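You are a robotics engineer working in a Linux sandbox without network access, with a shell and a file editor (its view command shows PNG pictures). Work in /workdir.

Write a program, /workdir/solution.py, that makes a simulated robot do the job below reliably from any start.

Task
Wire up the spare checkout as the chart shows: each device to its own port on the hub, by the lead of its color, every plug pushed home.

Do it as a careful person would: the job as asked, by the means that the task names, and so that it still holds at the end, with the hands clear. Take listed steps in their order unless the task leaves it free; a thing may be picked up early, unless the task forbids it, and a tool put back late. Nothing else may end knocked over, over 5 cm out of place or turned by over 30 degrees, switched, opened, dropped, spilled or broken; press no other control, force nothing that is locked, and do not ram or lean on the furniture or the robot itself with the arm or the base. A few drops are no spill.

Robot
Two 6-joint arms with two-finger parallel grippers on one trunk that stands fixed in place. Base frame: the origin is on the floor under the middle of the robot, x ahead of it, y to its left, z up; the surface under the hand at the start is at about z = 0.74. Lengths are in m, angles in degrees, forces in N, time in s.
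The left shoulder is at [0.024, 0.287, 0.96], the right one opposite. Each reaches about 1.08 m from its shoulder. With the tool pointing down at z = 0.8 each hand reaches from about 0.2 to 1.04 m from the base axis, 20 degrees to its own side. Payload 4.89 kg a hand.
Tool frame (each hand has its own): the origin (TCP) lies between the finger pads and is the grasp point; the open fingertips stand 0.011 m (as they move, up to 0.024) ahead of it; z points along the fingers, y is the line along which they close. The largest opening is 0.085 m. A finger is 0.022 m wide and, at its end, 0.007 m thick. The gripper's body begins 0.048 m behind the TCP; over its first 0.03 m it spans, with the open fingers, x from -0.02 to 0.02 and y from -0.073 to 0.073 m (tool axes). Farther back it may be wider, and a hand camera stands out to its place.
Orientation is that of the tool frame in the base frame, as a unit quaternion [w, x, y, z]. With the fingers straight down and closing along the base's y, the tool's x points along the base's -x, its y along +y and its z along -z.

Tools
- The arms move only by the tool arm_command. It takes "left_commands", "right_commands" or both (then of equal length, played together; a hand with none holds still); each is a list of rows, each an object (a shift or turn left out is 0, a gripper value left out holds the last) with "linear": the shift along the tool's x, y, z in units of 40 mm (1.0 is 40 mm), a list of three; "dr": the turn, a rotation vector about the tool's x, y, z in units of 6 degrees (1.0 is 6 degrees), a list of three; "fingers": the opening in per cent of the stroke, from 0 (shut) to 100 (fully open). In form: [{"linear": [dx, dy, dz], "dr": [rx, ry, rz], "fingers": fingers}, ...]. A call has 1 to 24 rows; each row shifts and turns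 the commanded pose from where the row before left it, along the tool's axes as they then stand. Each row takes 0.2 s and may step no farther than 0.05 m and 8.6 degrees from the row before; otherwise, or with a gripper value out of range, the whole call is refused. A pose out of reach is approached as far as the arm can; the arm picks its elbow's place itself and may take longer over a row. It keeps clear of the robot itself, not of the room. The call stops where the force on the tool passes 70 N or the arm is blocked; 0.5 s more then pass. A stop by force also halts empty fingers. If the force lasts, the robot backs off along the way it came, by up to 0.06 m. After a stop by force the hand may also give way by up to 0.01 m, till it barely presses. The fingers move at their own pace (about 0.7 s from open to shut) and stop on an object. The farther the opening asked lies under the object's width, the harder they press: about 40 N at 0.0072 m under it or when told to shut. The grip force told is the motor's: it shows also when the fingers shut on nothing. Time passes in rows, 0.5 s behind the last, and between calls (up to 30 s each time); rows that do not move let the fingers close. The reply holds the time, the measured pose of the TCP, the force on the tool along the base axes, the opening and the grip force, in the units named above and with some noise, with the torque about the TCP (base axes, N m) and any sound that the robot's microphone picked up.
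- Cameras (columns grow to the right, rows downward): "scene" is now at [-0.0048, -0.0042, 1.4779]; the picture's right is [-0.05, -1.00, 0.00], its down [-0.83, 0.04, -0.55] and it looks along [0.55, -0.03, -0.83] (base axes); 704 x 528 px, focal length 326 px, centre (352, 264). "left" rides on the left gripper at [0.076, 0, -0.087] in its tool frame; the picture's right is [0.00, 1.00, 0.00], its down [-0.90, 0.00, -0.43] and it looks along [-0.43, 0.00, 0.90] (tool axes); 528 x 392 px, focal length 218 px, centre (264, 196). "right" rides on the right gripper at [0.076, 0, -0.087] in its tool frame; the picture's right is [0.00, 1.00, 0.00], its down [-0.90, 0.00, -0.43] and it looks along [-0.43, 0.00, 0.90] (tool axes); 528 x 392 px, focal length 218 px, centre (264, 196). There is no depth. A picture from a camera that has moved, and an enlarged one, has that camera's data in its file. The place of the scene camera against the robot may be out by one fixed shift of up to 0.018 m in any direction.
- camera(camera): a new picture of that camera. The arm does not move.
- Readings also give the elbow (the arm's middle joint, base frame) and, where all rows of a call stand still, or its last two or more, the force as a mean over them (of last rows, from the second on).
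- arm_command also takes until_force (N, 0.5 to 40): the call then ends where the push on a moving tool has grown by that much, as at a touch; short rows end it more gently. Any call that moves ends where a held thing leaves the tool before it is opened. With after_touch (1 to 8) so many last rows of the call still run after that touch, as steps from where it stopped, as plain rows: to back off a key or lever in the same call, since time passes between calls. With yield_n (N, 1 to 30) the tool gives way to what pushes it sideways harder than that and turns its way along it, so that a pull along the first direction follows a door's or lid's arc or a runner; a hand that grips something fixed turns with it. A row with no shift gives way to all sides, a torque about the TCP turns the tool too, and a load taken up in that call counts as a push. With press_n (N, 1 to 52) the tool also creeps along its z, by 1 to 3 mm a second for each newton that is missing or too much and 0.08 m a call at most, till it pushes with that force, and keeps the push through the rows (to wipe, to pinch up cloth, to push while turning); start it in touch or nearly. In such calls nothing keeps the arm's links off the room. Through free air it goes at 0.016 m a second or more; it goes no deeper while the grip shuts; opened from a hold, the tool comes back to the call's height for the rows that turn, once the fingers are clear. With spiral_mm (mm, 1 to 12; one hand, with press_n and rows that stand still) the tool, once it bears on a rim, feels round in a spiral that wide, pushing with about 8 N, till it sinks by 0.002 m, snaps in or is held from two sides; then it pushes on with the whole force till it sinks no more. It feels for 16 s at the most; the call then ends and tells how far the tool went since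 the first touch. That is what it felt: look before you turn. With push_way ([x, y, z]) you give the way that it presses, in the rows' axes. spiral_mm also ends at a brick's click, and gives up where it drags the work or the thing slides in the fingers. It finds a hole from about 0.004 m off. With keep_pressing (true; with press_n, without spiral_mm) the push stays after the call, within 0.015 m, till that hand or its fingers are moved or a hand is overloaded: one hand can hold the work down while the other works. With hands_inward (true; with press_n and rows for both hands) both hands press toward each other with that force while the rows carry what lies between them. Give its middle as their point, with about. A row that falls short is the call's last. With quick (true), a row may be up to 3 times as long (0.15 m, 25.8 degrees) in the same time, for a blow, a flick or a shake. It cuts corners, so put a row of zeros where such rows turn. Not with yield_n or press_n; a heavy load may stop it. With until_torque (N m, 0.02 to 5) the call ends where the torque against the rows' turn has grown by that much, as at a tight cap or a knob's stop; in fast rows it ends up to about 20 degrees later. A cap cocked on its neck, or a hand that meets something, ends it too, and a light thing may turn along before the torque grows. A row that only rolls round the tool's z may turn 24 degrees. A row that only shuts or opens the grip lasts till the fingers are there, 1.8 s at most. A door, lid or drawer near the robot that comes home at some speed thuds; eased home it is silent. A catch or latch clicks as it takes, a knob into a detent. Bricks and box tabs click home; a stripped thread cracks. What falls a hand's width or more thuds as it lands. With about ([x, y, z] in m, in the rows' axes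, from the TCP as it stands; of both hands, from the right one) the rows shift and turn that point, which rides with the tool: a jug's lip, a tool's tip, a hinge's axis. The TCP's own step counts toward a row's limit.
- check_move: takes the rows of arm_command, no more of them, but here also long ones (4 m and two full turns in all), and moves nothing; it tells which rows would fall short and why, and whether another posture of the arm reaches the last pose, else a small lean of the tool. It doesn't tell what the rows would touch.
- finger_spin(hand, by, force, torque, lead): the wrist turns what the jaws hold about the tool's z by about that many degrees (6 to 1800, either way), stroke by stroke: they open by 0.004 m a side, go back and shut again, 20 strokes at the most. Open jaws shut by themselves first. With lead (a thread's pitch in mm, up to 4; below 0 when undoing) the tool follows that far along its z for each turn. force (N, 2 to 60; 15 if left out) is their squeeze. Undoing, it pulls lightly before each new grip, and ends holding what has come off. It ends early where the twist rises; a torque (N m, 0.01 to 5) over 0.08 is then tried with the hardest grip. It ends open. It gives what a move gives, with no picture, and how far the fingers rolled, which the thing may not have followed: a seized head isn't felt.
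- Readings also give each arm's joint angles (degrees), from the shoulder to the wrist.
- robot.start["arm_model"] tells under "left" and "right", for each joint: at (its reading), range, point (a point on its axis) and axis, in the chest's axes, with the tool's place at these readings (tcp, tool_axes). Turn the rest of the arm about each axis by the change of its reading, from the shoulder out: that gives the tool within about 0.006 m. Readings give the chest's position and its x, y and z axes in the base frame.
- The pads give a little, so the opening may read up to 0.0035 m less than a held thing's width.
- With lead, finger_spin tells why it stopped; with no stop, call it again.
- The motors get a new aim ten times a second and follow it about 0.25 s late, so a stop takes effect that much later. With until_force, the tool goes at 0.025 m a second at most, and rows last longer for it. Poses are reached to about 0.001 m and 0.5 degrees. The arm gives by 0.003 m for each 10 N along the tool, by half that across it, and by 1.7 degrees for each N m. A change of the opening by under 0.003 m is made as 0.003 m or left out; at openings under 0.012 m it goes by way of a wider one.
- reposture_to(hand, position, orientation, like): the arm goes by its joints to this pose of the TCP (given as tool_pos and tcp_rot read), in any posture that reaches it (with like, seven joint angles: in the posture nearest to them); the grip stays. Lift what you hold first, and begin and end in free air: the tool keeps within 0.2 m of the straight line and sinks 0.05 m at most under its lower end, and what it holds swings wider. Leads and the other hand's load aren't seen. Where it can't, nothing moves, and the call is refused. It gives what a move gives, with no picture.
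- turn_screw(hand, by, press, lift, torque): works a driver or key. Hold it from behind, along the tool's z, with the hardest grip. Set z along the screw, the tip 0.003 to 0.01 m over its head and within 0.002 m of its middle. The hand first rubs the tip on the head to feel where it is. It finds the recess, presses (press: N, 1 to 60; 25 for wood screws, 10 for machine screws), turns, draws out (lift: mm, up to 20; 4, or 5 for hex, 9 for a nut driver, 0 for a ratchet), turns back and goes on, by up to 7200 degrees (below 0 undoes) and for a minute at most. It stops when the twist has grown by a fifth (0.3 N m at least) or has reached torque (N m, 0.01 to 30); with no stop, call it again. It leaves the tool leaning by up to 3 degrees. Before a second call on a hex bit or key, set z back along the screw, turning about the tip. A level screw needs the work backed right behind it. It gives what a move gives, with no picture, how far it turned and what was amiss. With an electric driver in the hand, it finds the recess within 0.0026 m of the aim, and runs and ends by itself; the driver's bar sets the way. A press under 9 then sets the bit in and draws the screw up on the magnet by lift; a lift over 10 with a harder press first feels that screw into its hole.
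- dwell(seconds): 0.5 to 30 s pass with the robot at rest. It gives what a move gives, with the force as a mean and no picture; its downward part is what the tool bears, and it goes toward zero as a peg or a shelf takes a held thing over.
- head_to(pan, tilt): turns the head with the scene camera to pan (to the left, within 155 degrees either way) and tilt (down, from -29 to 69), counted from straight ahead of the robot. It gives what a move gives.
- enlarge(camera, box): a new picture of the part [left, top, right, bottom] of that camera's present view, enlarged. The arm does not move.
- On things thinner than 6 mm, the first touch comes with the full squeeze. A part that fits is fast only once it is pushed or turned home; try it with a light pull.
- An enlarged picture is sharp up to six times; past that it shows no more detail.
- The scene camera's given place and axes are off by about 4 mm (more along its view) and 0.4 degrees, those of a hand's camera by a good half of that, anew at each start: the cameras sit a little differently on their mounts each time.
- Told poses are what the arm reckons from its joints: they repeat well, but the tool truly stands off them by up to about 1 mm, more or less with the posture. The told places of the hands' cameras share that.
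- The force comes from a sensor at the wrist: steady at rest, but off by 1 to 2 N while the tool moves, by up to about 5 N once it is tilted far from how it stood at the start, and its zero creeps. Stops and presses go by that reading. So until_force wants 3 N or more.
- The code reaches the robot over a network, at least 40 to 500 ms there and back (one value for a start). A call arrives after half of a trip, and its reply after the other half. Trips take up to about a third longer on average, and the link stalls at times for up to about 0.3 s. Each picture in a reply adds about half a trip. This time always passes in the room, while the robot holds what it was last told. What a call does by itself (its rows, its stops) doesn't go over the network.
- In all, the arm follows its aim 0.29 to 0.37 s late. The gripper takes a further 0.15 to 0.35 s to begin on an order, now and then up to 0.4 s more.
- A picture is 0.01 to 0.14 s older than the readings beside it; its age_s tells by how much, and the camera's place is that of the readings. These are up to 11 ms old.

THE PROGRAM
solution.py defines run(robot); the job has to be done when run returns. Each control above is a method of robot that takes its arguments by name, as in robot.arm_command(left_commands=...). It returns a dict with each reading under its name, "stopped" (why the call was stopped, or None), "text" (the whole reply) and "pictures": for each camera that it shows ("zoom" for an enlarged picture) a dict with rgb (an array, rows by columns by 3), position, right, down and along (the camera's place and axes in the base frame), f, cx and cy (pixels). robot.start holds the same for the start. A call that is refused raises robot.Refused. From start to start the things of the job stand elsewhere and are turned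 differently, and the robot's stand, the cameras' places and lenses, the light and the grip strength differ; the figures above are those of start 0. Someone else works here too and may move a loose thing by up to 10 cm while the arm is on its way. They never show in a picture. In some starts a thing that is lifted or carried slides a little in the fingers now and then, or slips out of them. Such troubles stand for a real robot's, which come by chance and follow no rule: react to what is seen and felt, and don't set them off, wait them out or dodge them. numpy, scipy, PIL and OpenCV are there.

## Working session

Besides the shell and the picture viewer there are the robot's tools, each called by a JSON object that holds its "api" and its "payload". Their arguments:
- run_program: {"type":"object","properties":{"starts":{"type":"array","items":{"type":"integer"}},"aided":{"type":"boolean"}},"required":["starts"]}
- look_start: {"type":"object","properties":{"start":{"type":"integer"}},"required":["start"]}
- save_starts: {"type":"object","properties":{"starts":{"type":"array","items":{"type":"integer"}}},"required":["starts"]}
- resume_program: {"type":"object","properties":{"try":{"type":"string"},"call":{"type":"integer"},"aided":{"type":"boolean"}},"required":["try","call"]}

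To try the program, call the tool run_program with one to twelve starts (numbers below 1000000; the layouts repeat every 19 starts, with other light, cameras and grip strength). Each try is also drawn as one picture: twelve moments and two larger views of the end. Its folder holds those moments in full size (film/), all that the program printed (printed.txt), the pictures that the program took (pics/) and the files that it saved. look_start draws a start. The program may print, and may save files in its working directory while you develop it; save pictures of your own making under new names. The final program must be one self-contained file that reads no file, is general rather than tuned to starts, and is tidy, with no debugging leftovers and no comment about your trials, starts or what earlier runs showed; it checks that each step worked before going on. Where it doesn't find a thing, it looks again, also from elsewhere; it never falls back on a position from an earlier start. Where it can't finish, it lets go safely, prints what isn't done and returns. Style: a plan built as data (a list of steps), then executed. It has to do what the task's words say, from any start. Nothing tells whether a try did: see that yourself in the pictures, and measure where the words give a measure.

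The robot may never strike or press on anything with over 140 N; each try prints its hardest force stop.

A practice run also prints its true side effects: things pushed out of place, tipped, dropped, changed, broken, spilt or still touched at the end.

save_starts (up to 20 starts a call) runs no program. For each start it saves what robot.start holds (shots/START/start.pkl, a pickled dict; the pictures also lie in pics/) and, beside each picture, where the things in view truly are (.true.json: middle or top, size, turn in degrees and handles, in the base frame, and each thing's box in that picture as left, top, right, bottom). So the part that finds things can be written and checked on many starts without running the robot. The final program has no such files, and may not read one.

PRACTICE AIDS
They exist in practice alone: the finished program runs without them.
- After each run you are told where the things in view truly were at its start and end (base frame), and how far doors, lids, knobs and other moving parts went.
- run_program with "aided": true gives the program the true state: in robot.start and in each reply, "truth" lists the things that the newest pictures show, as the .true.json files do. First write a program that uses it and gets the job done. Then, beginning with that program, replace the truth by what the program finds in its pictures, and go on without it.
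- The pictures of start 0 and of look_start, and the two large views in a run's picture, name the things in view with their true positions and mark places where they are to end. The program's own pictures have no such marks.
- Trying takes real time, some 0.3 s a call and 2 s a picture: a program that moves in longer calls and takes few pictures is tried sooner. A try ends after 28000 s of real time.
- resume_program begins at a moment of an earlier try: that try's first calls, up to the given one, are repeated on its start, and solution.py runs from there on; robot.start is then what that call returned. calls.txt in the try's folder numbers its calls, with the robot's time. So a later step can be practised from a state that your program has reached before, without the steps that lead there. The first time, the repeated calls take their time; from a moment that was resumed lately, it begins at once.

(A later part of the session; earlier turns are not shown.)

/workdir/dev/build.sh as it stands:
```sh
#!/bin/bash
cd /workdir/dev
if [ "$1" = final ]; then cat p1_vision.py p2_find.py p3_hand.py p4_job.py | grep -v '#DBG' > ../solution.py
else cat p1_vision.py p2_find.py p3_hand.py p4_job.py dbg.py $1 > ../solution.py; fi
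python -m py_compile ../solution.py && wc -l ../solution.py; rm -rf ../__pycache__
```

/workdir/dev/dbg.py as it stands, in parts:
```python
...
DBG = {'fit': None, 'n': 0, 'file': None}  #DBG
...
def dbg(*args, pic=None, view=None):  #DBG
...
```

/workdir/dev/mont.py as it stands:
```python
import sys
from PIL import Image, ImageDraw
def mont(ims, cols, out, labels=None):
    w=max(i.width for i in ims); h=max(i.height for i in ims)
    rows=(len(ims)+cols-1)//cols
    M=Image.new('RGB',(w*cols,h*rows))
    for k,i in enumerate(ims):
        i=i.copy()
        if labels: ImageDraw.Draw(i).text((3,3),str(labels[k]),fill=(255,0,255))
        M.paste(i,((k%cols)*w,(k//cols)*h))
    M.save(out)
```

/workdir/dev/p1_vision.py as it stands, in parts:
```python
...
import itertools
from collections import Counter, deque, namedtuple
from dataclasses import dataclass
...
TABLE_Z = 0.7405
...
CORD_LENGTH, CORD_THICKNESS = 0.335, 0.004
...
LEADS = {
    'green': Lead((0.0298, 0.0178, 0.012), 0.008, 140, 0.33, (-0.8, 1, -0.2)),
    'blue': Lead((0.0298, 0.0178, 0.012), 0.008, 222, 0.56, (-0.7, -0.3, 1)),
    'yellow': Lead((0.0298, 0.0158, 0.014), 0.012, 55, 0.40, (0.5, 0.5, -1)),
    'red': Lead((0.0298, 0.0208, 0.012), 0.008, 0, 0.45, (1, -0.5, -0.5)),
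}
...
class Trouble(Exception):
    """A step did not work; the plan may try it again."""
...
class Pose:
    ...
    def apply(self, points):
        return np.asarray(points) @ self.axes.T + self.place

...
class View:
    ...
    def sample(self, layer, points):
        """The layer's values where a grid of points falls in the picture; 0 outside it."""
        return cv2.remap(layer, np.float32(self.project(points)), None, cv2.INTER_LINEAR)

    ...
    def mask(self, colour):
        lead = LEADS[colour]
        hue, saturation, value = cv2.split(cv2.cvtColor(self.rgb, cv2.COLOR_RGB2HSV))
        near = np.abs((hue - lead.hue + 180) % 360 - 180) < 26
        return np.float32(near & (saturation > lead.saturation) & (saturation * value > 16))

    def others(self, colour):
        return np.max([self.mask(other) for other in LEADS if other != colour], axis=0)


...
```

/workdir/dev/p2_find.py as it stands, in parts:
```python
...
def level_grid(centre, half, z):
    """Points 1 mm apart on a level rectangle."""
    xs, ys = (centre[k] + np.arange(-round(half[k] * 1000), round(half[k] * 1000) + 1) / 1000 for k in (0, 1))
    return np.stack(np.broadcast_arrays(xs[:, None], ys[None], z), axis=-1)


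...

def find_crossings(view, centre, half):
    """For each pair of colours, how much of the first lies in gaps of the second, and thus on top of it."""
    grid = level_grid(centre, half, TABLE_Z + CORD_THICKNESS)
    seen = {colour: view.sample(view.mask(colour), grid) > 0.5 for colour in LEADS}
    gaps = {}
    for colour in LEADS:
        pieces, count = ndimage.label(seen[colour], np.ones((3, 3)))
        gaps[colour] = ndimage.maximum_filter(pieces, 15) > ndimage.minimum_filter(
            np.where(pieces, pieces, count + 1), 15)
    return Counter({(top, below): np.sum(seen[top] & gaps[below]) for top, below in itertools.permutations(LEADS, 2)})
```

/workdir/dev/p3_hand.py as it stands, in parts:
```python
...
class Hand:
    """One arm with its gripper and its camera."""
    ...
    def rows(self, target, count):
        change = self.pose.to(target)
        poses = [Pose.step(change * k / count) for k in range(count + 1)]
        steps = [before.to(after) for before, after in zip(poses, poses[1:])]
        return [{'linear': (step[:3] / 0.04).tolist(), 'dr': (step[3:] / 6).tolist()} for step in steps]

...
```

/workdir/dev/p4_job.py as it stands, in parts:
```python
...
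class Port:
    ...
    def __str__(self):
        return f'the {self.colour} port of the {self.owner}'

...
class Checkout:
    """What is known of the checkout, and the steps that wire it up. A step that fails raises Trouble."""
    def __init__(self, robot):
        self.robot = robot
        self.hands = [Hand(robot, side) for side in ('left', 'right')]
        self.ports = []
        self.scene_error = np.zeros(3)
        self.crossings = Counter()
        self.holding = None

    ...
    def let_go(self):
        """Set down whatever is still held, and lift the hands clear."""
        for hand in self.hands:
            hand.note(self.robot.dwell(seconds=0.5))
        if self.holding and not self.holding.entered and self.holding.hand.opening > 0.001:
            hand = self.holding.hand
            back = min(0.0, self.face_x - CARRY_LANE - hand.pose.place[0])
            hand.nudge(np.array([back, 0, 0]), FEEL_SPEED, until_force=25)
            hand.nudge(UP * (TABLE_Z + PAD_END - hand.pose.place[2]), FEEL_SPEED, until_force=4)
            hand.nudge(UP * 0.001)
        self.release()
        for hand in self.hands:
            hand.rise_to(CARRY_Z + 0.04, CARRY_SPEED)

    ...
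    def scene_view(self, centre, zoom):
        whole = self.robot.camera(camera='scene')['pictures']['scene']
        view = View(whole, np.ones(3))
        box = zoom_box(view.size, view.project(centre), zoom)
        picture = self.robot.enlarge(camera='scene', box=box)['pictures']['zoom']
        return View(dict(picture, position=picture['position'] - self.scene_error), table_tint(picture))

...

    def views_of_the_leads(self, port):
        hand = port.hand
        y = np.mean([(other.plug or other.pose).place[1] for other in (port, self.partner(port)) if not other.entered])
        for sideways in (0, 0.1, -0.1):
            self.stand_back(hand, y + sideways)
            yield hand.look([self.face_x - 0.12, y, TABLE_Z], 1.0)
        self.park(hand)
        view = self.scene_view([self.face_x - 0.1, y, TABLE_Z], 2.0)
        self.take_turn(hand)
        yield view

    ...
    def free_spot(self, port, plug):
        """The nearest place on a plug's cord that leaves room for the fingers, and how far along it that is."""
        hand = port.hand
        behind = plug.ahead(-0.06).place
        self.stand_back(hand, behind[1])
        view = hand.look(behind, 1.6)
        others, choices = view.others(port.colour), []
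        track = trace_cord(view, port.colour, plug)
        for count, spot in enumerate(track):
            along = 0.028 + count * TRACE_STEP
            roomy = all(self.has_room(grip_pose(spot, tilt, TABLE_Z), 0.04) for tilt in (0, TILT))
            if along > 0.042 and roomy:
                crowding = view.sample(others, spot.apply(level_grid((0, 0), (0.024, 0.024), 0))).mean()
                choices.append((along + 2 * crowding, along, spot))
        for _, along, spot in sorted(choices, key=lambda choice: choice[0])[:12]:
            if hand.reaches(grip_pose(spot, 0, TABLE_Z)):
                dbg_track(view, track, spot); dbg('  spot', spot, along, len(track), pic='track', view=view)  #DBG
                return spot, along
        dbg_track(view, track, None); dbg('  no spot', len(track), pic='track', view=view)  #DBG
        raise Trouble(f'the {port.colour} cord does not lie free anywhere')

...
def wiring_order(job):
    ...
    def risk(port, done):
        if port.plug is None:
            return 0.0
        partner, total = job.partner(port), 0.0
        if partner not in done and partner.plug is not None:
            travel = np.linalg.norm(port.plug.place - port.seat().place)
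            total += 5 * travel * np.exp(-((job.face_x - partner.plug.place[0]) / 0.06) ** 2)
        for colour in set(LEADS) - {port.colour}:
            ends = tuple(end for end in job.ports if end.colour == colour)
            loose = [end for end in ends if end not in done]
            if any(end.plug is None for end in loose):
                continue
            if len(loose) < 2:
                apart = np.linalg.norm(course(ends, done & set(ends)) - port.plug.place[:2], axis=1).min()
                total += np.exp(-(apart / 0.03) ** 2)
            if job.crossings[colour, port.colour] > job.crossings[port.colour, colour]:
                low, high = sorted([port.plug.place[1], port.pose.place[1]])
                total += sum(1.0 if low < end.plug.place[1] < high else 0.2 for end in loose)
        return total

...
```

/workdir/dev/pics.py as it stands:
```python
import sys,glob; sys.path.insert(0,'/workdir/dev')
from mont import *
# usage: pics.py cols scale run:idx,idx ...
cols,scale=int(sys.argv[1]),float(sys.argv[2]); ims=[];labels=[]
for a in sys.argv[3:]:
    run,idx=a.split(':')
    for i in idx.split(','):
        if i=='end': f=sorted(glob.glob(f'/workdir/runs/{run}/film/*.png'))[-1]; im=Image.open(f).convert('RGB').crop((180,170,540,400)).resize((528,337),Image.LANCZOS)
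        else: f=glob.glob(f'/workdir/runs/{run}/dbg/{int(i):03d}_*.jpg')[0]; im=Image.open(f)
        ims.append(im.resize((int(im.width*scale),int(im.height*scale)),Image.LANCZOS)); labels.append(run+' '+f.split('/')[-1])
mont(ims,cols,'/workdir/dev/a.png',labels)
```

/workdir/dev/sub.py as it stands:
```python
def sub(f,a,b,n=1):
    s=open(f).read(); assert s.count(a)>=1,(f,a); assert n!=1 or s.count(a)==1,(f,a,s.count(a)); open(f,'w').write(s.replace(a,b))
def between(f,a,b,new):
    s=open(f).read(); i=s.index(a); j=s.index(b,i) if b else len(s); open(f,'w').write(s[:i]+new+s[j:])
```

View /workdir/dev/a.png

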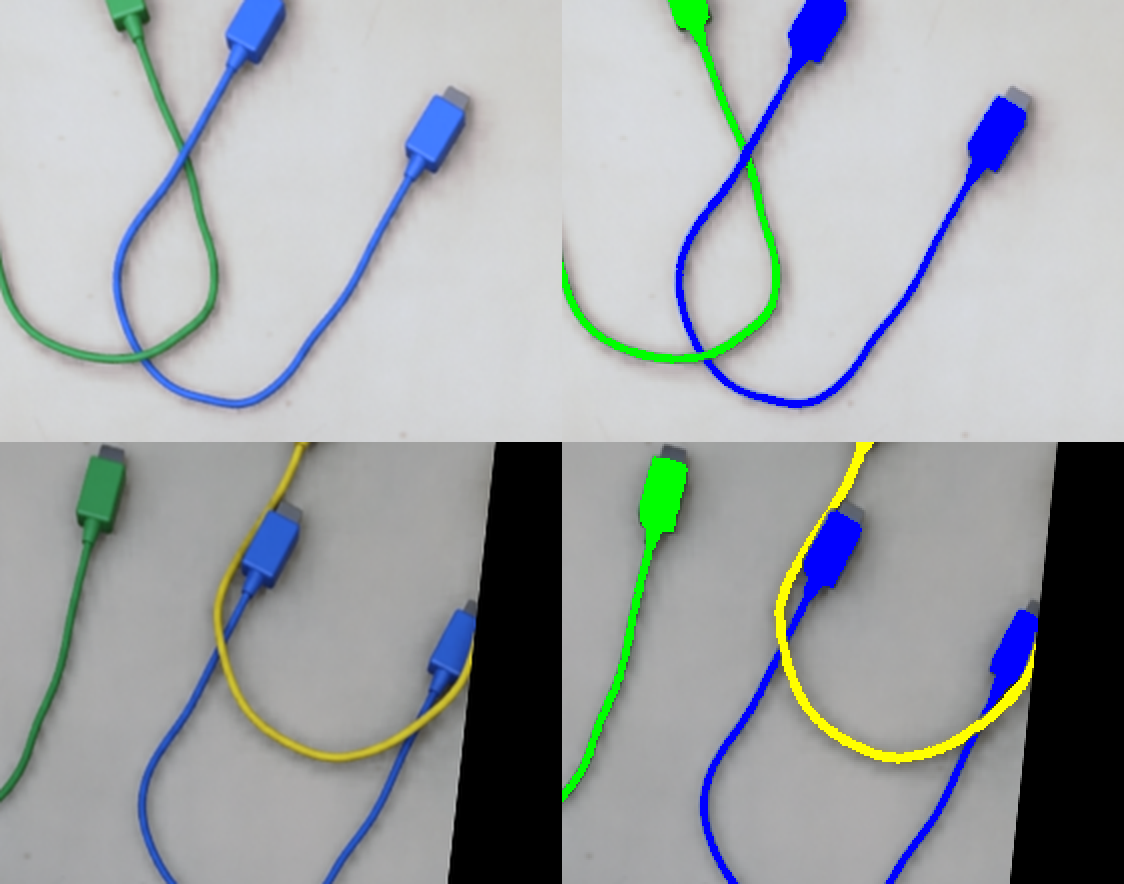

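```bash
cd /workdir/dev; python - <<'E'
from sub import *
f='p2_find.py'
between(f,"def find_crossings",None,'''def find_crossings(view, centre, half):
    """For each pair of colours, the points where the first lies in a gap of the second, and thus on top of it."""
    grid = level_grid(centre, half, TABLE_Z + CORD_THICKNESS)
    seen = {colour: view.sample(view.mask(colour), grid) > 0.5 for colour in LEADS}
    gaps = {}
    for colour in LEADS:
        pieces, count = ndimage.label(seen[colour], np.ones((3, 3)))
        lowest = ndimage.minimum_filter(np.where(pieces, pieces, count + 1), 15)
        gaps[colour] = ndimage.maximum_filter(pieces, 15) > lowest
    return {(top, below): grid[seen[top] & gaps[below]] for top, below in itertools.permutations(LEADS, 2)}
''')
sub('p1_vision.py',"from collections import Counter, deque","from collections import deque")
f='p4_job.py'
sub(f,"self.crossings = Counter()","self.crossings = []")
between(f,"        for hand in self.hands:\n            centre =","    def views_of_the_leads",'''        self.crossings = []
        for hand in self.hands:
            centre = [self.face_x - 0.17, np.mean([port.pose.place[1] for port in self.ports if port.hand is hand])]
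            self.crossings.append(find_crossings(self.scene_view([*centre, TABLE_Z], 3.3), centre, (0.15, 0.3)))
        dbg('crossings', [{k: len(v) for k, v in c.items() if len(v)} for c in self.crossings])  #DBG

    def pinned(self, port, colour):
        """How much a cord of that colour lies on the port's lead, near the plug meant for the port."""
        distances = [np.linalg.norm(seen[colour, port.colour] - port.plug.place, axis=1) for seen in self.crossings]
        return max((np.sum(np.exp(-(apart / 0.13) ** 2)) / 40 for apart in distances), default=0.0)

''')
between(f,"            if job.crossings[colour","        return total",'''            low, high = sorted([port.plug.place[1], port.pose.place[1]])
            total += job.pinned(port, colour) * sum(1.0 if low < end.plug.place[1] < high else 0.3 for end in loose)
''')
sub(f,"""        others, choices = view.others(port.colour), []
""","""        own, others, choices = view.mask(port.colour), view.others(port.colour), []
        square = level_grid((0, 0), (0.024, 0.024), 0)
""")
sub(f,"""                crowding = view.sample(others, spot.apply(level_grid((0, 0), (0.024, 0.024), 0))).mean()
                choices.append((along + 2 * crowding, along, spot))
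""","""                beside = view.sample(own, spot.apply(square)) * (np.abs(square[..., 1]) > 0.008)
                choices.append((along + 2 * np.mean(view.sample(others, spot.apply(square)) + beside), along, spot))
""")
E
cat > x_stress.py <<'E'


import random
def wiring_order(job):
    order = [port for port in job.ports if not port.wired]
    RNG.shuffle(order)
    return order
_send = Hand.send
def send(self, rows, **options):
    job = DBG.get('job')
    if DBG.get('carrying') and len(rows) > 1 and DBG['drops'] < 5 and RNG.random() < 0.14:
        DBG['drops'] += 1; DBG['carrying'] = False
        _send(self, rows[:RNG.randrange(1, len(rows))]); _send(self, [{'fingers': 40}])
        dbg('DROPPED', self.pose)
        job.holding = None
        raise Trouble('test drop')
    return _send(self, rows, **options)
Hand.send = send
_carry = Checkout.carry
def carry(self, port, held):
    DBG['job'] = self; DBG['carrying'] = True; DBG.setdefault('drops', 0)
    try: _carry(self, port, held)
    finally: DBG['carrying'] = False
Checkout.carry = carry
_run = run
def run(robot):
    global RNG
    RNG = random.Random(int(robot.start['pictures']['scene']['rgb'].sum()))
    _run(robot)
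E
./build.sh x_stress.py
```

```text
1177 ../solution.py
```

{"api": "run_program", "payload": {"starts": [43,46,48,53,41,50]}}

```text
start 43: the program ran to its end; ended at 1344 s after 1126 calls; force stops 0; side effects: none; picture: runs/013_start43/film.png
truly, at the start (base frame, m): green lead middle [0.366, 0.143, 0.743]; green plug middle [0.455, 0.064, 0.746], turned -105.0 degrees; green plug middle [0.483, 0.164, 0.746], turned -105.0 degrees; blue lead middle [0.309, -0.014, 0.743]; blue plug middle [0.379, -0.111, 0.746], turned -118.0 degrees; blue plug middle [0.428, -0.019, 0.746], turned -118.0 degrees; yellow lead middle [0.386, -0.055, 0.748]; yellow plug middle [0.503, -0.043, 0.747], turned -110.0 degrees; yellow plug middle [0.467, -0.141, 0.747], turned -110.0 degrees; red lead middle [0.365, -0.243, 0.743]; red plug middle [0.478, -0.206, 0.746], turned -98.0 degrees; red plug middle [0.464, -0.309, 0.746], turned -98.0 degrees; wiring chart middle [0.807, 0.059, 0.873], turned -96.0 degrees
truly, at the end (base frame, m): green lead middle [0.44, 0.143, 0.756]; green plug middle [0.532, 0.049, 0.771], turned -90.0 degrees; green plug middle [0.532, 0.264, 0.772], turned -88.0 degrees; blue lead middle [0.43, 0.062, 0.759]; blue plug middle [0.531, 0.001, 0.773], turned -85.0 degrees; blue plug middle [0.532, 0.145, 0.772], turned -88.0 degrees; yellow lead middle [0.431, -0.106, 0.774]; yellow plug middle [0.534, -0.043, 0.772], turned -90.0 degrees; yellow plug middle [0.534, -0.188, 0.772], turned -90.0 degrees; red lead middle [0.437, -0.196, 0.756]; red plug middle [0.532, -0.089, 0.772], turned -90.0 degrees; red plug middle [0.532, -0.303, 0.773], turned -90.0 degrees; machine lid middle [0.398, 0.48, 0.755],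 turned 90.0 degrees; globe middle [0.548, 0.505, 0.788], turned 90.0 degrees; lock knob middle [0.463, 0.61, 0.75], turned 90.0 degrees; sealing ring middle [0.343, 0.615, 0.746], turned 90.0 degrees
connect: test drop
connect: another cord lies on the blue plug
connect: test drop
connect: test drop
connect: test drop
connect: test drop
connect: another cord lies on the green plug
connect: another cord lies on the green plug
connect: another cord lies on the yellow plug
draw_out: the yellow cord does not lie free anywhere
connect: another cord lies on the yellow plug
draw_out: the yellow cord does not lie free anywhere
connect: another cord lies on the yellow plug
draw_out: the yellow cord does not lie free anywhere
connect: another cord lies on the yellow plug
connect: something lies in the way of the fingers
draw_out: the yellow cord does not lie free anywhere
connect: something lies in the way of the fingers
connect: something lies in the way of the fingers
draw_out: the yellow cord does not lie free anywhere
connect: something lies in the way of the fingers
connect: something lies in the way of the fingers
connect: the blue plug does not lie flat
connect: the fingers do not shut on the yellow plug alone
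connect: the yellow plug does not lie flat
Done: all eight plugs are home.

start 46: the program ran to its end; ended at 560 s after 487 calls; force stops 0; side effects: none; picture: runs/013_start46/film.png
truly, at the start (base frame, m): green lead middle [0.388, 0.205, 0.743]; green plug middle [0.482, 0.131, 0.746], turned -102.0 degrees; green plug middle [0.504, 0.232, 0.746], turned -102.0 degrees; blue lead middle [0.39, 0.058, 0.744]; blue plug middle [0.475, -0.024, 0.746], turned -107.0 degrees; blue plug middle [0.508, 0.075, 0.746], turned -108.0 degrees; yellow lead middle [0.379, -0.031, 0.743]; yellow plug middle [0.483, 0.023, 0.747], turned -94.0 degrees; yellow plug middle [0.493, -0.084, 0.747], turned -90.0 degrees; red lead middle [0.347, -0.316, 0.743]; red plug middle [0.463, -0.288, 0.746], turned -102.0 degrees; red plug middle [0.441, -0.39, 0.746], turned -102.0 degrees; globe middle [0.598, 0.455, 0.788], turned 90.0 degrees; gumball refill jar middle [0.878, 0.36, 0.815], turned -102.0 degrees; wiring chart middle [0.84, -0.123, 0.873], turned -94.0 degrees; machine lid middle [0.448, 0.43, 0.755], turned 90.0 degrees
truly, at the end (base frame, m): green lead middle [0.488, 0.107, 0.756]; green plug middle [0.582, -0.001, 0.772], turned -90.0 degrees; green plug middle [0.582, 0.215, 0.772], turned -90.0 degrees; blue lead middle [0.483, 0.004, 0.754]; blue plug middle [0.582, -0.047, 0.772], turned -90.0 degrees; blue plug middle [0.582, 0.096, 0.772], turned -89.0 degrees; yellow lead middle [0.49, -0.136, 0.756]; yellow plug middle [0.584, -0.092, 0.772], turned -90.0 degrees; yellow plug middle [0.583, -0.237, 0.772], turned -91.0 degrees; red lead middle [0.488, -0.245, 0.755]; red plug middle [0.582, -0.139, 0.772], turned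 -90.0 degrees; red plug middle [0.583, -0.353, 0.772], turned -90.0 degrees; machine lid middle [0.448, 0.43, 0.755], turned 90.0 degrees; globe middle [0.598, 0.455, 0.788], turned 90.0 degrees; sealing ring middle [0.393, 0.565, 0.746], turned 90.0 degrees; lock knob middle [0.513, 0.56, 0.75], turned 90.0 degrees
connect: the right hand stopped in row 1 (right hand): the held thing left the tool; the commanded pose is now the measured one
Done: all eight plugs are home.

start 48: the program ran to its end; ended at 683 s after 568 calls; force stops 0; side effects: none; picture: runs/013_start48/film.png
truly, at the start (base frame, m): green lead middle [0.346, 0.083, 0.74]; green plug middle [0.465, 0.076, 0.746], turned -68.0 degrees; green plug middle [0.425, 0.172, 0.746], turned -67.0 degrees; blue lead middle [0.495, 0.045, 0.743]; blue plug middle [0.605, -0.001, 0.746], turned -87.0 degrees; blue plug middle [0.599, 0.103, 0.746], turned -87.0 degrees; yellow lead middle [0.412, -0.062, 0.743]; yellow plug middle [0.53, -0.037, 0.747], turned -103.0 degrees; yellow plug middle [0.506, -0.138, 0.747], turned -103.0 degrees; red lead middle [0.478, -0.268, 0.743]; red plug middle [0.574, -0.197, 0.746], turned -79.0 degrees; red plug middle [0.594, -0.299, 0.746], turned -79.0 degrees; machine lid middle [0.498, 0.48, 0.755], turned 90.0 degrees; globe middle [0.648, 0.505, 0.788], turned 90.0 degrees
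truly, at the end (base frame, m): green lead middle [0.537, 0.156, 0.758]; green plug middle [0.632, 0.049, 0.772], turned -90.0 degrees; green plug middle [0.632, 0.265, 0.772], turned -90.0 degrees; blue lead middle [0.529, 0.074, 0.755]; blue plug middle [0.632, 0.003, 0.772], turned -90.0 degrees; blue plug middle [0.632, 0.146, 0.772], turned -90.0 degrees; yellow lead middle [0.529, -0.114, 0.755]; yellow plug middle [0.634, -0.043, 0.772], turned -90.0 degrees; yellow plug middle [0.635, -0.188, 0.772], turned -90.0 degrees; red lead middle [0.537, -0.196, 0.758]; red plug middle [0.633, -0.089, 0.772], turned -90.0 degrees; red plug middle [0.632, -0.302, 0.772], turned -91.0 degrees; machine lid middle [0.498, 0.48, 0.755], turned 90.0 degrees; globe middle [0.648, 0.505, 0.788], turned 90.0 degrees; sealing ring middle [0.443, 0.615, 0.746], turned 90.0 degrees; lock knob middle [0.563, 0.61, 0.75], turned 90.0 degrees
connect: test drop
connect: test drop
connect: test drop
connect: test drop
connect: test drop
Done: all eight plugs are home.

start 53: the program ran to its end; ended at 768 s after 586 calls; force stops 0; side effects: none; picture: runs/013_start53/film.png
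truly, at the start (base frame, m): green lead middle [0.362, 0.194, 0.744]; green plug middle [0.48, 0.183, 0.746], turned -71.0 degrees; green plug middle [0.446, 0.281, 0.746], turned -69.0 degrees; blue lead middle [0.344, 0.128, 0.743]; blue plug middle [0.41, 0.029, 0.746], turned -121.0 degrees; blue plug middle [0.464, 0.117, 0.746], turned -119.0 degrees; yellow lead middle [0.358, -0.099, 0.743]; yellow plug middle [0.477, -0.08, 0.747], turned -107.0 degrees; yellow plug middle [0.447, -0.18, 0.747], turned -107.0 degrees; red lead middle [0.374, -0.261, 0.743]; red plug middle [0.493, -0.26, 0.746], turned -115.0 degrees; red plug middle [0.448, -0.354, 0.746], turned -115.0 degrees; gumball refill jar middle [0.828, 0.41, 0.815], turned -102.0 degrees; wiring chart middle [0.795, -0.07, 0.873], turned -95.0 degrees; globe middle [0.548, 0.505, 0.788], turned 90.0 degrees; machine lid middle [0.398, 0.48, 0.755], turned 90.0 degrees
truly, at the end (base frame, m): green lead middle [0.437, 0.157, 0.757]; green plug middle [0.532, 0.049, 0.772], turned -90.0 degrees; green plug middle [0.532, 0.265, 0.772], turned -90.0 degrees; blue lead middle [0.429, 0.074, 0.755]; blue plug middle [0.532, 0.003, 0.772], turned -90.0 degrees; blue plug middle [0.532, 0.146, 0.772], turned -90.0 degrees; yellow lead middle [0.429, -0.116, 0.755]; yellow plug middle [0.534, -0.043, 0.772], turned -90.0 degrees; yellow plug middle [0.534, -0.188, 0.772], turned -90.0 degrees; red lead middle [0.437, -0.197, 0.758]; red plug middle [0.532, -0.089, 0.772], turned -90.0 degrees; red plug middle [0.532, -0.303, 0.772], turned -90.0 degrees; machine lid middle [0.398, 0.48, 0.755], turned 90.0 degrees; globe middle [0.548, 0.505, 0.788], turned 90.0 degrees; lock knob middle [0.463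, 0.61, 0.75], turned 90.0 degrees; sealing ring middle [0.343, 0.615, 0.746], turned 90.0 degrees
connect: test drop
connect: test drop
connect: test drop
connect: test drop
connect: test drop
Done: all eight plugs are home.

start 41: the program ran to its end; ended at 1170 s after 756 calls; force stops 0; side effects: none; picture: runs/013_start41/film.png
truly, at the start (base frame, m): green lead middle [0.407, 0.268, 0.743]; green plug middle [0.486, 0.179, 0.746], turned -113.0 degrees; green plug middle [0.525, 0.275, 0.746], turned -113.0 degrees; blue lead middle [0.354, 0.015, 0.744]; blue plug middle [0.422, -0.082, 0.746], turned -117.0 degrees; blue plug middle [0.474, 0.01, 0.746], turned -119.0 degrees; yellow lead middle [0.397, -0.083, 0.743]; yellow plug middle [0.507, -0.036, 0.747], turned -93.0 degrees; yellow plug middle [0.506, -0.14, 0.747], turned -92.0 degrees; red lead middle [0.429, -0.317, 0.743]; red plug middle [0.539, -0.271, 0.746], turned -93.0 degrees; red plug middle [0.534, -0.375, 0.746], turned -93.0 degrees; wiring chart middle [0.865, -0.096, 0.873], turned -91.0 degrees; globe middle [0.598, 0.505, 0.788], turned 90.0 degrees; machine lid middle [0.448, 0.48, 0.755], turned 90.0 degrees
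truly, at the end (base frame, m): green lead middle [0.487, 0.156, 0.758]; green plug middle [0.582, 0.049, 0.772], turned -90.0 degrees; green plug middle [0.582, 0.265, 0.772], turned -89.0 degrees; blue lead middle [0.479, 0.077, 0.755]; blue plug middle [0.582, 0.003, 0.772], turned -90.0 degrees; blue plug middle [0.582, 0.146, 0.772], turned -90.0 degrees; yellow lead middle [0.479, -0.117, 0.754]; yellow plug middle [0.584, -0.043, 0.772], turned -90.0 degrees; yellow plug middle [0.584, -0.188, 0.772], turned -90.0 degrees; red lead middle [0.487, -0.197, 0.758]; red plug middle [0.582, -0.089, 0.772], turned -90.0 degrees; red plug middle [0.582, -0.303, 0.772], turned -90.0 degrees; machine lid middle [0.448, 0.48, 0.755], turned 90.0 degrees; globe middle [0.598, 0.505, 0.788], turned 90.0 degrees; sealing ring middle [0.393, 0.615, 0.746], turned 90.0 degrees; lock knob middle [0.513, 0.61, 0.75], turned 90.0 degrees
connect: test drop
connect: test drop
connect: something lies in the way of the fingers
connect: something lies in the way of the fingers
connect: something lies in the way of the fingers
connect: test drop
connect: test drop
connect: test drop
connect: something lies in the way of the fingers
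Done: all eight plugs are home.

start 50: the program ran to its end; ended at 766 s after 565 calls; force stops 0; side effects: none; picture: runs/013_start50/film.png
truly, at the start (base frame, m): green lead middle [0.3, 0.07, 0.744]; green plug middle [0.418, 0.062, 0.746], turned -65.0 degrees; green plug middle [0.38, 0.158, 0.746], turned -69.0 degrees; blue lead middle [0.347, 0.068, 0.743]; blue plug middle [0.452, 0.009, 0.746], turned -91.0 degrees; blue plug middle [0.456, 0.119, 0.746], turned -92.0 degrees; yellow lead middle [0.365, -0.113, 0.743]; yellow plug middle [0.461, -0.04, 0.747], turned -79.0 degrees; yellow plug middle [0.482, -0.142, 0.747], turned -79.0 degrees; red lead middle [0.373, -0.321, 0.743]; red plug middle [0.481, -0.27, 0.746], turned -90.0 degrees; red plug middle [0.48, -0.374, 0.746], turned -90.0 degrees; wiring chart middle [0.793, -0.113, 0.873], turned -90.0 degrees; globe middle [0.548, 0.505, 0.788], turned 90.0 degrees; machine lid middle [0.398, 0.48, 0.755], turned 90.0 degrees; gumball refill jar middle [0.828, 0.41, 0.815], turned -102.0 degrees
truly, at the end (base frame, m): green lead middle [0.437, 0.157, 0.758]; green plug middle [0.532, 0.049, 0.772], turned -90.0 degrees; green plug middle [0.532, 0.265, 0.772], turned -90.0 degrees; blue lead middle [0.429, 0.077, 0.755]; blue plug middle [0.532, 0.003, 0.772], turned -90.0 degrees; blue plug middle [0.532, 0.146, 0.772], turned -90.0 degrees; yellow lead middle [0.429, -0.114, 0.755]; yellow plug middle [0.534, -0.043, 0.772], turned -90.0 degrees; yellow plug middle [0.534, -0.188, 0.772], turned -90.0 degrees; red lead middle [0.437, -0.197, 0.758]; red plug middle [0.532, -0.089, 0.772], turned -90.0 degrees; red plug middle [0.532, -0.303, 0.772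], turned -90.0 degrees; machine lid middle [0.398, 0.48, 0.755], turned 90.0 degrees; globe middle [0.548, 0.505, 0.788], turned 90.0 degrees; lock knob middle [0.463, 0.61, 0.75], turned 90.0 degrees; sealing ring middle [0.343, 0.615, 0.746], turned 90.0 degrees
connect: test drop
connect: test drop
connect: test drop
connect: test drop
connect: test drop
Done: all eight plugs are home.
```

```bash
cd /workdir; for s in 43 41; do echo == $s; grep -E 'TROUBLE|spot|pinch|pull|DROPPED|STEP (connect|draw)|^examine' runs/013_start$s/dbg.txt | sed 's/STEP connect the /C /; s/STEP draw_out the /D /; s/ port of the//; s/TROUBLE /!/; s/ | 0.0 0.0//; s/something lies in the way of the fingers/way/; s/^examine [a-z]*/ex/' | awk '/^[CD] /{printf "\n"} {printf "%s; ", $0}' | grep -E '!|^D' | cut -c1-200; done
```

```text
== 43
C red hub 4; ex [479.8 -206.8 745.8 | -0.0 -0.1 -7.5] 1 0 <17>; DROPPED [475.6 -89.2 814.2 | -179.9 16.0 -180.0]; !test drop; 
C blue hub 4; ex [385.1 -104.5 745.1 | -0.5 -0.8 -74.7] 0.8491 0.1412 <25>; !another cord lies on the blue plug; 
D blue hub 1;   spot [373.0 -62.0 742.5 -73.0] 0.044 51 <27>;   pinch 0.0032 [-0.30 0.40 0.80];   pull 0.044 [-0.26 0.97 -0.00]; 
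C blue hub 3; ex [374.0 -61.9 745.2 | -1.4 -0.6 -73.6] 1 0 <29>; DROPPED [463.7 2.7 815.0 | -179.9 16.8 179.3]; !test drop; 
C blue hub 2; ex [477.9 -4.3 746.0 | -0.5 1.5 -12.1] 1 0 <32>; DROPPED [463.3 3.1 814.3 | -179.9 16.4 179.9]; !test drop; 
C red device 4; ex [466.9 -305.3 746.0 | -0.3 0.4 -39.6] 1 0 <40>; DROPPED [462.3 -301.4 799.3 | 179.7 14.7 140.4]; !test drop; 
C red device 3; ex [476.4 -296.3 746.3 | -0.6 0.2 -42.4] 1 0 <43>; DROPPED [463.3 -292.0 815.9 | 179.7 14.6 137.9]; !test drop; 
C green hub 4; ex [456.4 63.4 745.2 | -0.1 0.2 -15.5] 0.8737 0.1669 <51>; !another cord lies on the green plug; 
D green hub 1;   spot [412.7 75.7 742.5 -13.5] 0.044 51 <53>;   pinch 0.0032 [0.00 0.40 -0.20];   pull 0.044 [-0.95 0.31 -0.00]; 
C green hub 3; ex [414.9 77.8 745.4 | -0.3 0.4 -11.7] 0.8602 0.1284 <55>; !another cord lies on the green plug; 
D green hub 1;   spot [290.3 131.3 742.5 -48.0] 0.14 29 <57>;   pinch 0.0015 [0.00 0.20 0.30];   pull 0.095 [-0.92 0.40 -0.00]; 
C yellow hub 4; ex [471.4 52.0 747.3 | 0.1 0.5 -34.7] 0.9011 0.214 <73>; !another cord lies on the yellow plug; 
D yellow hub 1;   no spot 0 <75>; !the yellow cord does not lie free anywhere; 
C yellow hub 3; ex [471.6 52.1 747.2 | 1.0 -0.0 -34.6] 0.8936 0.2161 <77>; !another cord lies on the yellow plug; 
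D yellow hub 1;   no spot 0 <79>; !the yellow cord does not lie free anywhere; 
C yellow hub 2; ex [471.6 52.1 747.2 | 0.8 0.6 -34.6] 0.8947 0.2172 <81>; !another cord lies on the yellow plug; 
D yellow hub 1;   no spot 0 <83>; !the yellow cord does not lie free anywhere; 
C yellow hub 1; ex [471.4 52.0 747.1 | 1.0 0.1 -34.6] 0.8936 0.215 <85>; !another cord lies on the yellow plug; 
C yellow hub 4; ex [494.1 85.4 747.2 | -0.2 0.7 8.3] 0.9778 0 <100>; !way; 
D yellow hub 1;   no spot 2 <102>; !the yellow cord does not lie free anywhere; 
C yellow hub 3; ex [494.5 85.7 747.0 | -0.9 0.7 8.9] 0.967 0 <104>; !way; 
D yellow hub 1;   spot [408.8 23.0 742.5 91.5] 0.124 51 <106>;   pinch 0.0021 [-1.10 -0.30 1.00]; 
C yellow hub 2; ex [497.6 88.9 747.2 | -0.6 0.6 12.3] 0.9778 0 <108>; !way; 
D yellow hub 1;   no spot 2 <110>; !the yellow cord does not lie free anywhere; 
C yellow hub 1; ex [497.7 89.4 747.4 | -0.0 0.9 13.1] 0.9778 0 <112>; !way; 
C blue device 4; ex [485.2 110.2 746.8 | 0.9 2.1 41.6] 1 0.00592 <114>; !way; 
D blue device 1;   spot [380.6 56.4 742.5 13.0] 0.124 51 <116>;   pinch 0.0032 [0.10 0.40 0.30];   pull 0.064 [-0.89 -0.47 -0.00]; 
C blue device 3; ex [444.1 98.2 746.2 | 2.8 -0.9 43.4] 0.3483 0 <118>; !the blue plug does not lie flat; 
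D blue device 1;   spot [360.7 35.8 742.5 22.0] 0.096 51 <120>;   pinch 0.0032 [0.10 0.60 1.40];   pull 0.081 [-0.80 -0.59 -0.00]; 
C yellow hub 4; ex [450.0 142.3 746.8 | -12.2 -0.0 53.8] 0.8265 0 <136>; !the fingers do not shut on the yellow plug alone; 
D yellow hub 1;   spot [422.4 96.2 742.5 93.5] 0.052 51 <138>;   pinch 0.0021 [-0.30 -0.50 1.00];   pull 0.052 [-0.50 -0.87 -0.00]; 
C yellow hub 3; ex [421.5 132.0 747.3 | -6.6 -1.0 69.7] 0.5248 8.51e-06 <140>; !the yellow plug does not lie flat; 
D yellow hub 1;   spot [404.0 38.4 742.5 91.5] 0.096 51 <142>;   pinch 0.0021 [0.10 -1.30 0.80];   pull 0.096 [-0.15 -0.99 -0.00]; 
== 41
C blue hub 4; ex [427.5 -80.6 746.4 | 0.1 2.9 -34.9] 1 0 <17>; DROPPED [463.4 -37.0 814.1 | 179.7 13.4 162.4]; !test drop; 
C blue hub 3; ex [465.5 -40.1 746.8 | 0.1 2.7 -8.2] 1 0 <20>; DROPPED [481.9 -18.3 815.4 | -180.0 13.5 175.5]; !test drop; 
C blue hub 2; ex [484.5 -20.2 746.7 | 0.3 3.2 1.2] 0.9368 0 <23>; !way; 
D blue hub 1;   spot [422.8 -22.2 742.5 4.0] 0.064 29 <25>;   pinch 0.0032 [0.20 -0.10 -0.10];   pull 0.064 [-1.00 -0.03 -0.00]; 
C blue hub 1; ex [481.8 -13.2 746.9 | 0.3 3.1 7.6] 0.9787 0 <27>; !way; 
C blue device 4; ex [475.6 13.8 746.4 | 0.0 1.3 -29.9] 1 0 <29>; !way; 
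D blue device 1;   spot [438.6 35.7 742.5 -29.0] 0.044 30 <31>;   pinch 0.0032 [0.20 0.50 0.80];   pull 0.044 [-0.87 0.50 -0.00]; 
C blue device 3; ex [441.7 38.3 746.0 | -0.0 0.6 -27.2] 1 0 <33>; DROPPED [436.0 41.5 782.9 | -179.9 14.6 152.7]; !test drop; 
C blue device 2; ex [451.9 45.1 746.1 | 0.1 0.7 -15.9] 1 0 <36>; DROPPED [514.3 145.4 815.5 | -179.9 15.4 179.7]; !test drop; 
C red device 4; ex [534.5 -374.1 746.5 | -0.1 0.5 -2.6] 1 0 <44>; DROPPED [544.8 -303.0 804.3 | -179.8 15.3 179.7]; !test drop; 
C red device 3; ex [551.0 -303.4 746.3 | -0.1 -0.3 7.5] 1 0 <47>; !way; 
D red device 1;   spot [509.1 -309.0 742.5 7.5] 0.044 51 <49>;   pinch 0.0032 [0.60 -0.60 0.00];   pull 0.044 [-0.99 -0.13 -0.00]; 
```

```bash
cd /workdir; python dev/pics.py 4 0.75 013_start43:57,73,75,100,102,106,118,140 013_start41:23,25,27,47; grep -A2 -E '<(23|47)>' runs/013_start41/dbg.txt | grep -E 'down|stopped' | sed 's/the force on.*now l//' | cut -c1-160;  grep -B3 '<138>' runs/013_start43/dbg.txt | cut -c1-100; grep -A5 '<136>' runs/013_start43/dbg.txt | cut -c1-100
```

```text
  stopped: stopped in row 14 (left hand):  [480.0 -21.1 776.7 | -180.0 11.6 -178.6] [0.40 0.40 -0.20]
  down [-2.09 -0.57 -10.44 0.11 0.09 -0.15] [-0.40 0.30 -0.40]
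  stopped: stopped in row 15 (right hand): the force on the tool changed by as much as was asked; the commanded pose now  [545.2 -304.2 775.6 | -180.0 15.2 -172
  down [-2.74 0.15 -8.82 0.22 0.14 0.19] [1.00 -0.30 0.20]
STEP draw_out the yellow port of the hub 1
  loose yellow (([447.4 140.1 747.5 | 0.0 0.0 52.5] 0.9435))
 <137>
  spot [422.4 96.2 742.5 | 0.0 0.0 93.5] 0.052 51 <138>
examine yellow [450.0 142.3 746.8 | -12.2 -0.0 53.8] 0.8265 0 <136>
  down [-1.95 -0.14 -2.02 -0.19 0.10 -0.07] [1.50 -0.80 4.10]
  shut 0.0141 [2.20 -0.50 4.40]
TROUBLE the fingers do not shut on the yellow plug alone
STEP draw_out the yellow port of the hub 1
  loose yellow (([447.4 140.1 747.5 | 0.0 0.0 52.5] 0.9435))
```

View /workdir/dev/a.png

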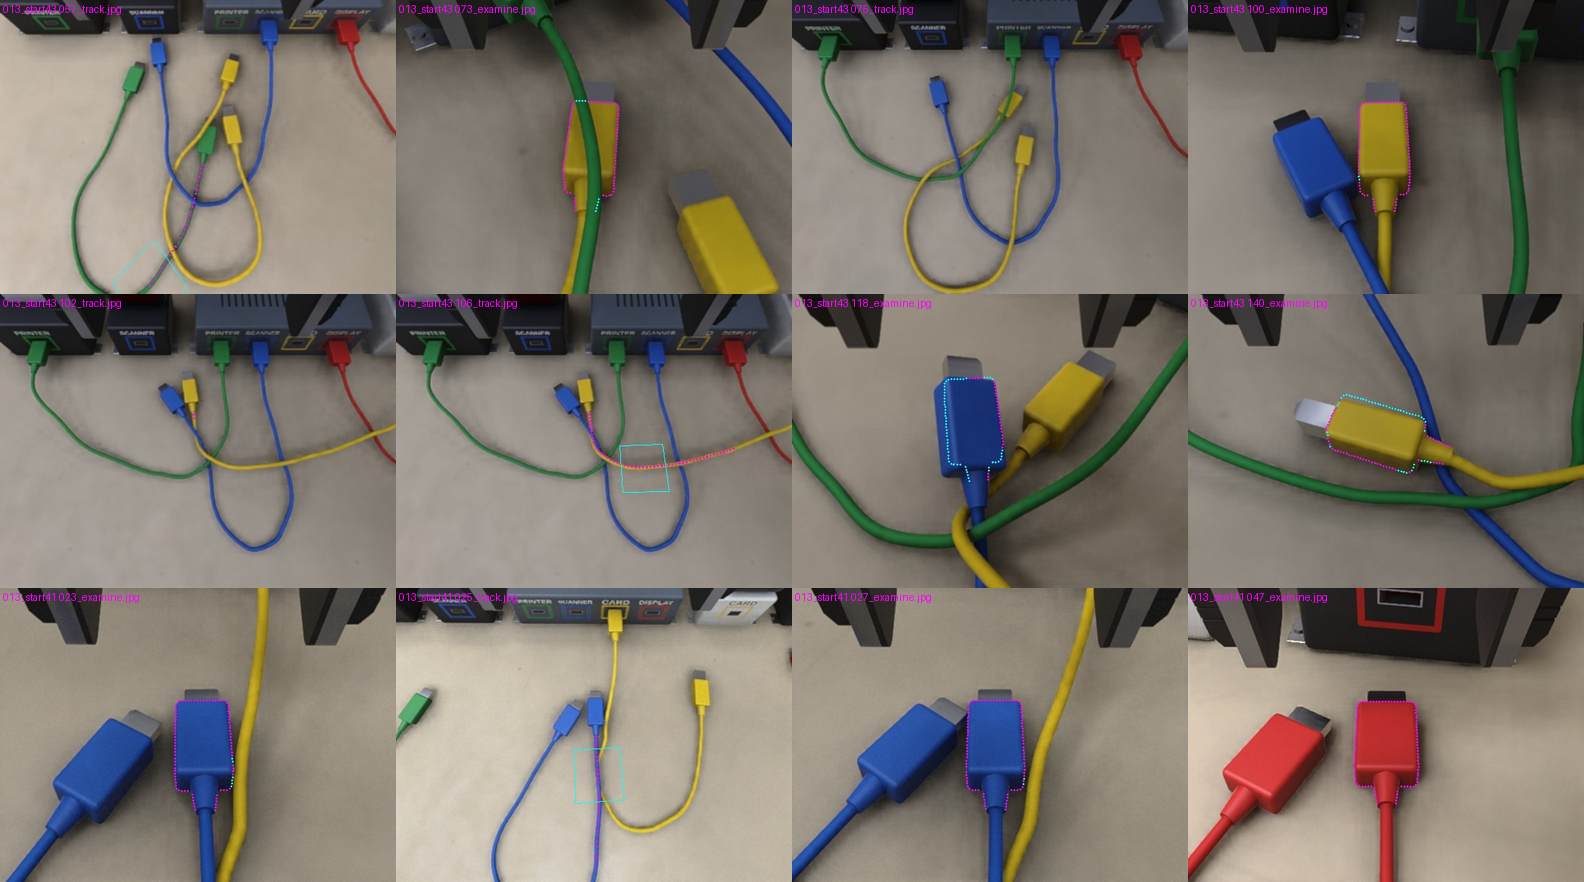

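```bash
cd /workdir; grep -A7 '<25>' runs/013_start41/dbg.txt | sed 's/the force on.*now l//' | cut -c1-160; grep -h -A1 '  pull' runs/013*/dbg.txt | sed 's/the force on.*now l//' | cut -c1-130 | grep -v '^--' | paste - - | cut -c1-170
```

```text
  spot [422.8 -22.2 742.5 | 0.0 0.0 4.0] 0.064 29 <25>
  down [0.37 0.24 -0.10 -0.00 0.11 -0.13] [-0.20 -0.30 1.70]
  pinch 0.0032 [0.20 -0.10 -0.10]
  pull 0.064 [-1.00 -0.03 -0.00]
  stopped: stopped in row 4 (left hand): i [418.4 -22.1 776.7 | -179.9 0.1 -175.9] [2.40 -1.20 0.20]
  stopped: stopped in row 5 (left hand): i [419.4 -22.5 765.3 | -179.8 0.4 -175.9] [4.30 -0.70 1.80]
STEP connect the blue port of the hub 1
  loose blue (([482.7 -13.3 746.5 | 0.0 0.0 7.5] 0.9191) ([475.7 13.7 746.5 | 0.0 0.0 -30.0] 0.7804))
  pull 0.064 [-1.00 -0.03 -0.00]	  stopped: stopped in row 4 (left hand): i [418.4 -22.1 776.7 | -179.9 0.1 -175.9] [2.40 -1.20 0.20]
  pull 0.044 [-0.87 0.50 -0.00]	STEP connect the blue port of the device 3
  pull 0.044 [-0.99 -0.13 -0.00]	STEP connect the red port of the device 2
  pull 0.044 [-0.26 0.97 -0.00]	STEP connect the blue port of the hub 3
  pull 0.044 [-0.95 0.31 -0.00]	  stopped: stopped in row 5 (left hand): i [372.4 89.5 764.4 | -179.9 -0.2 166.4] [2.60 0.70 1.20]
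  pull 0.095 [-0.92 0.40 -0.00]	STEP connect the green port of the hub 2
  pull 0.064 [-0.89 -0.47 -0.00]	  stopped: stopped in row 5 (left hand): i [324.1 28.2 765.0 | -179.8 -0.3 -166.8] [1.00 1.00 0.80]
  pull 0.081 [-0.80 -0.59 -0.00]	  stopped: stopped in row 15 (left hand):  [330.9 15.4 777.0 | -180.0 0.1 -157.9] [3.60 1.80 0.60]
  pull 0.052 [-0.50 -0.87 -0.00]	  stopped: stopped in row 15 (right hand): the force on the tool changed by as much as was asked; the commanded pose now  [406.3 6
  pull 0.096 [-0.15 -0.99 -0.00]	  stopped: stopped in row 20 (right hand): the force on the tool changed by as much as was asked; the commanded pose now  [398.7 -
```

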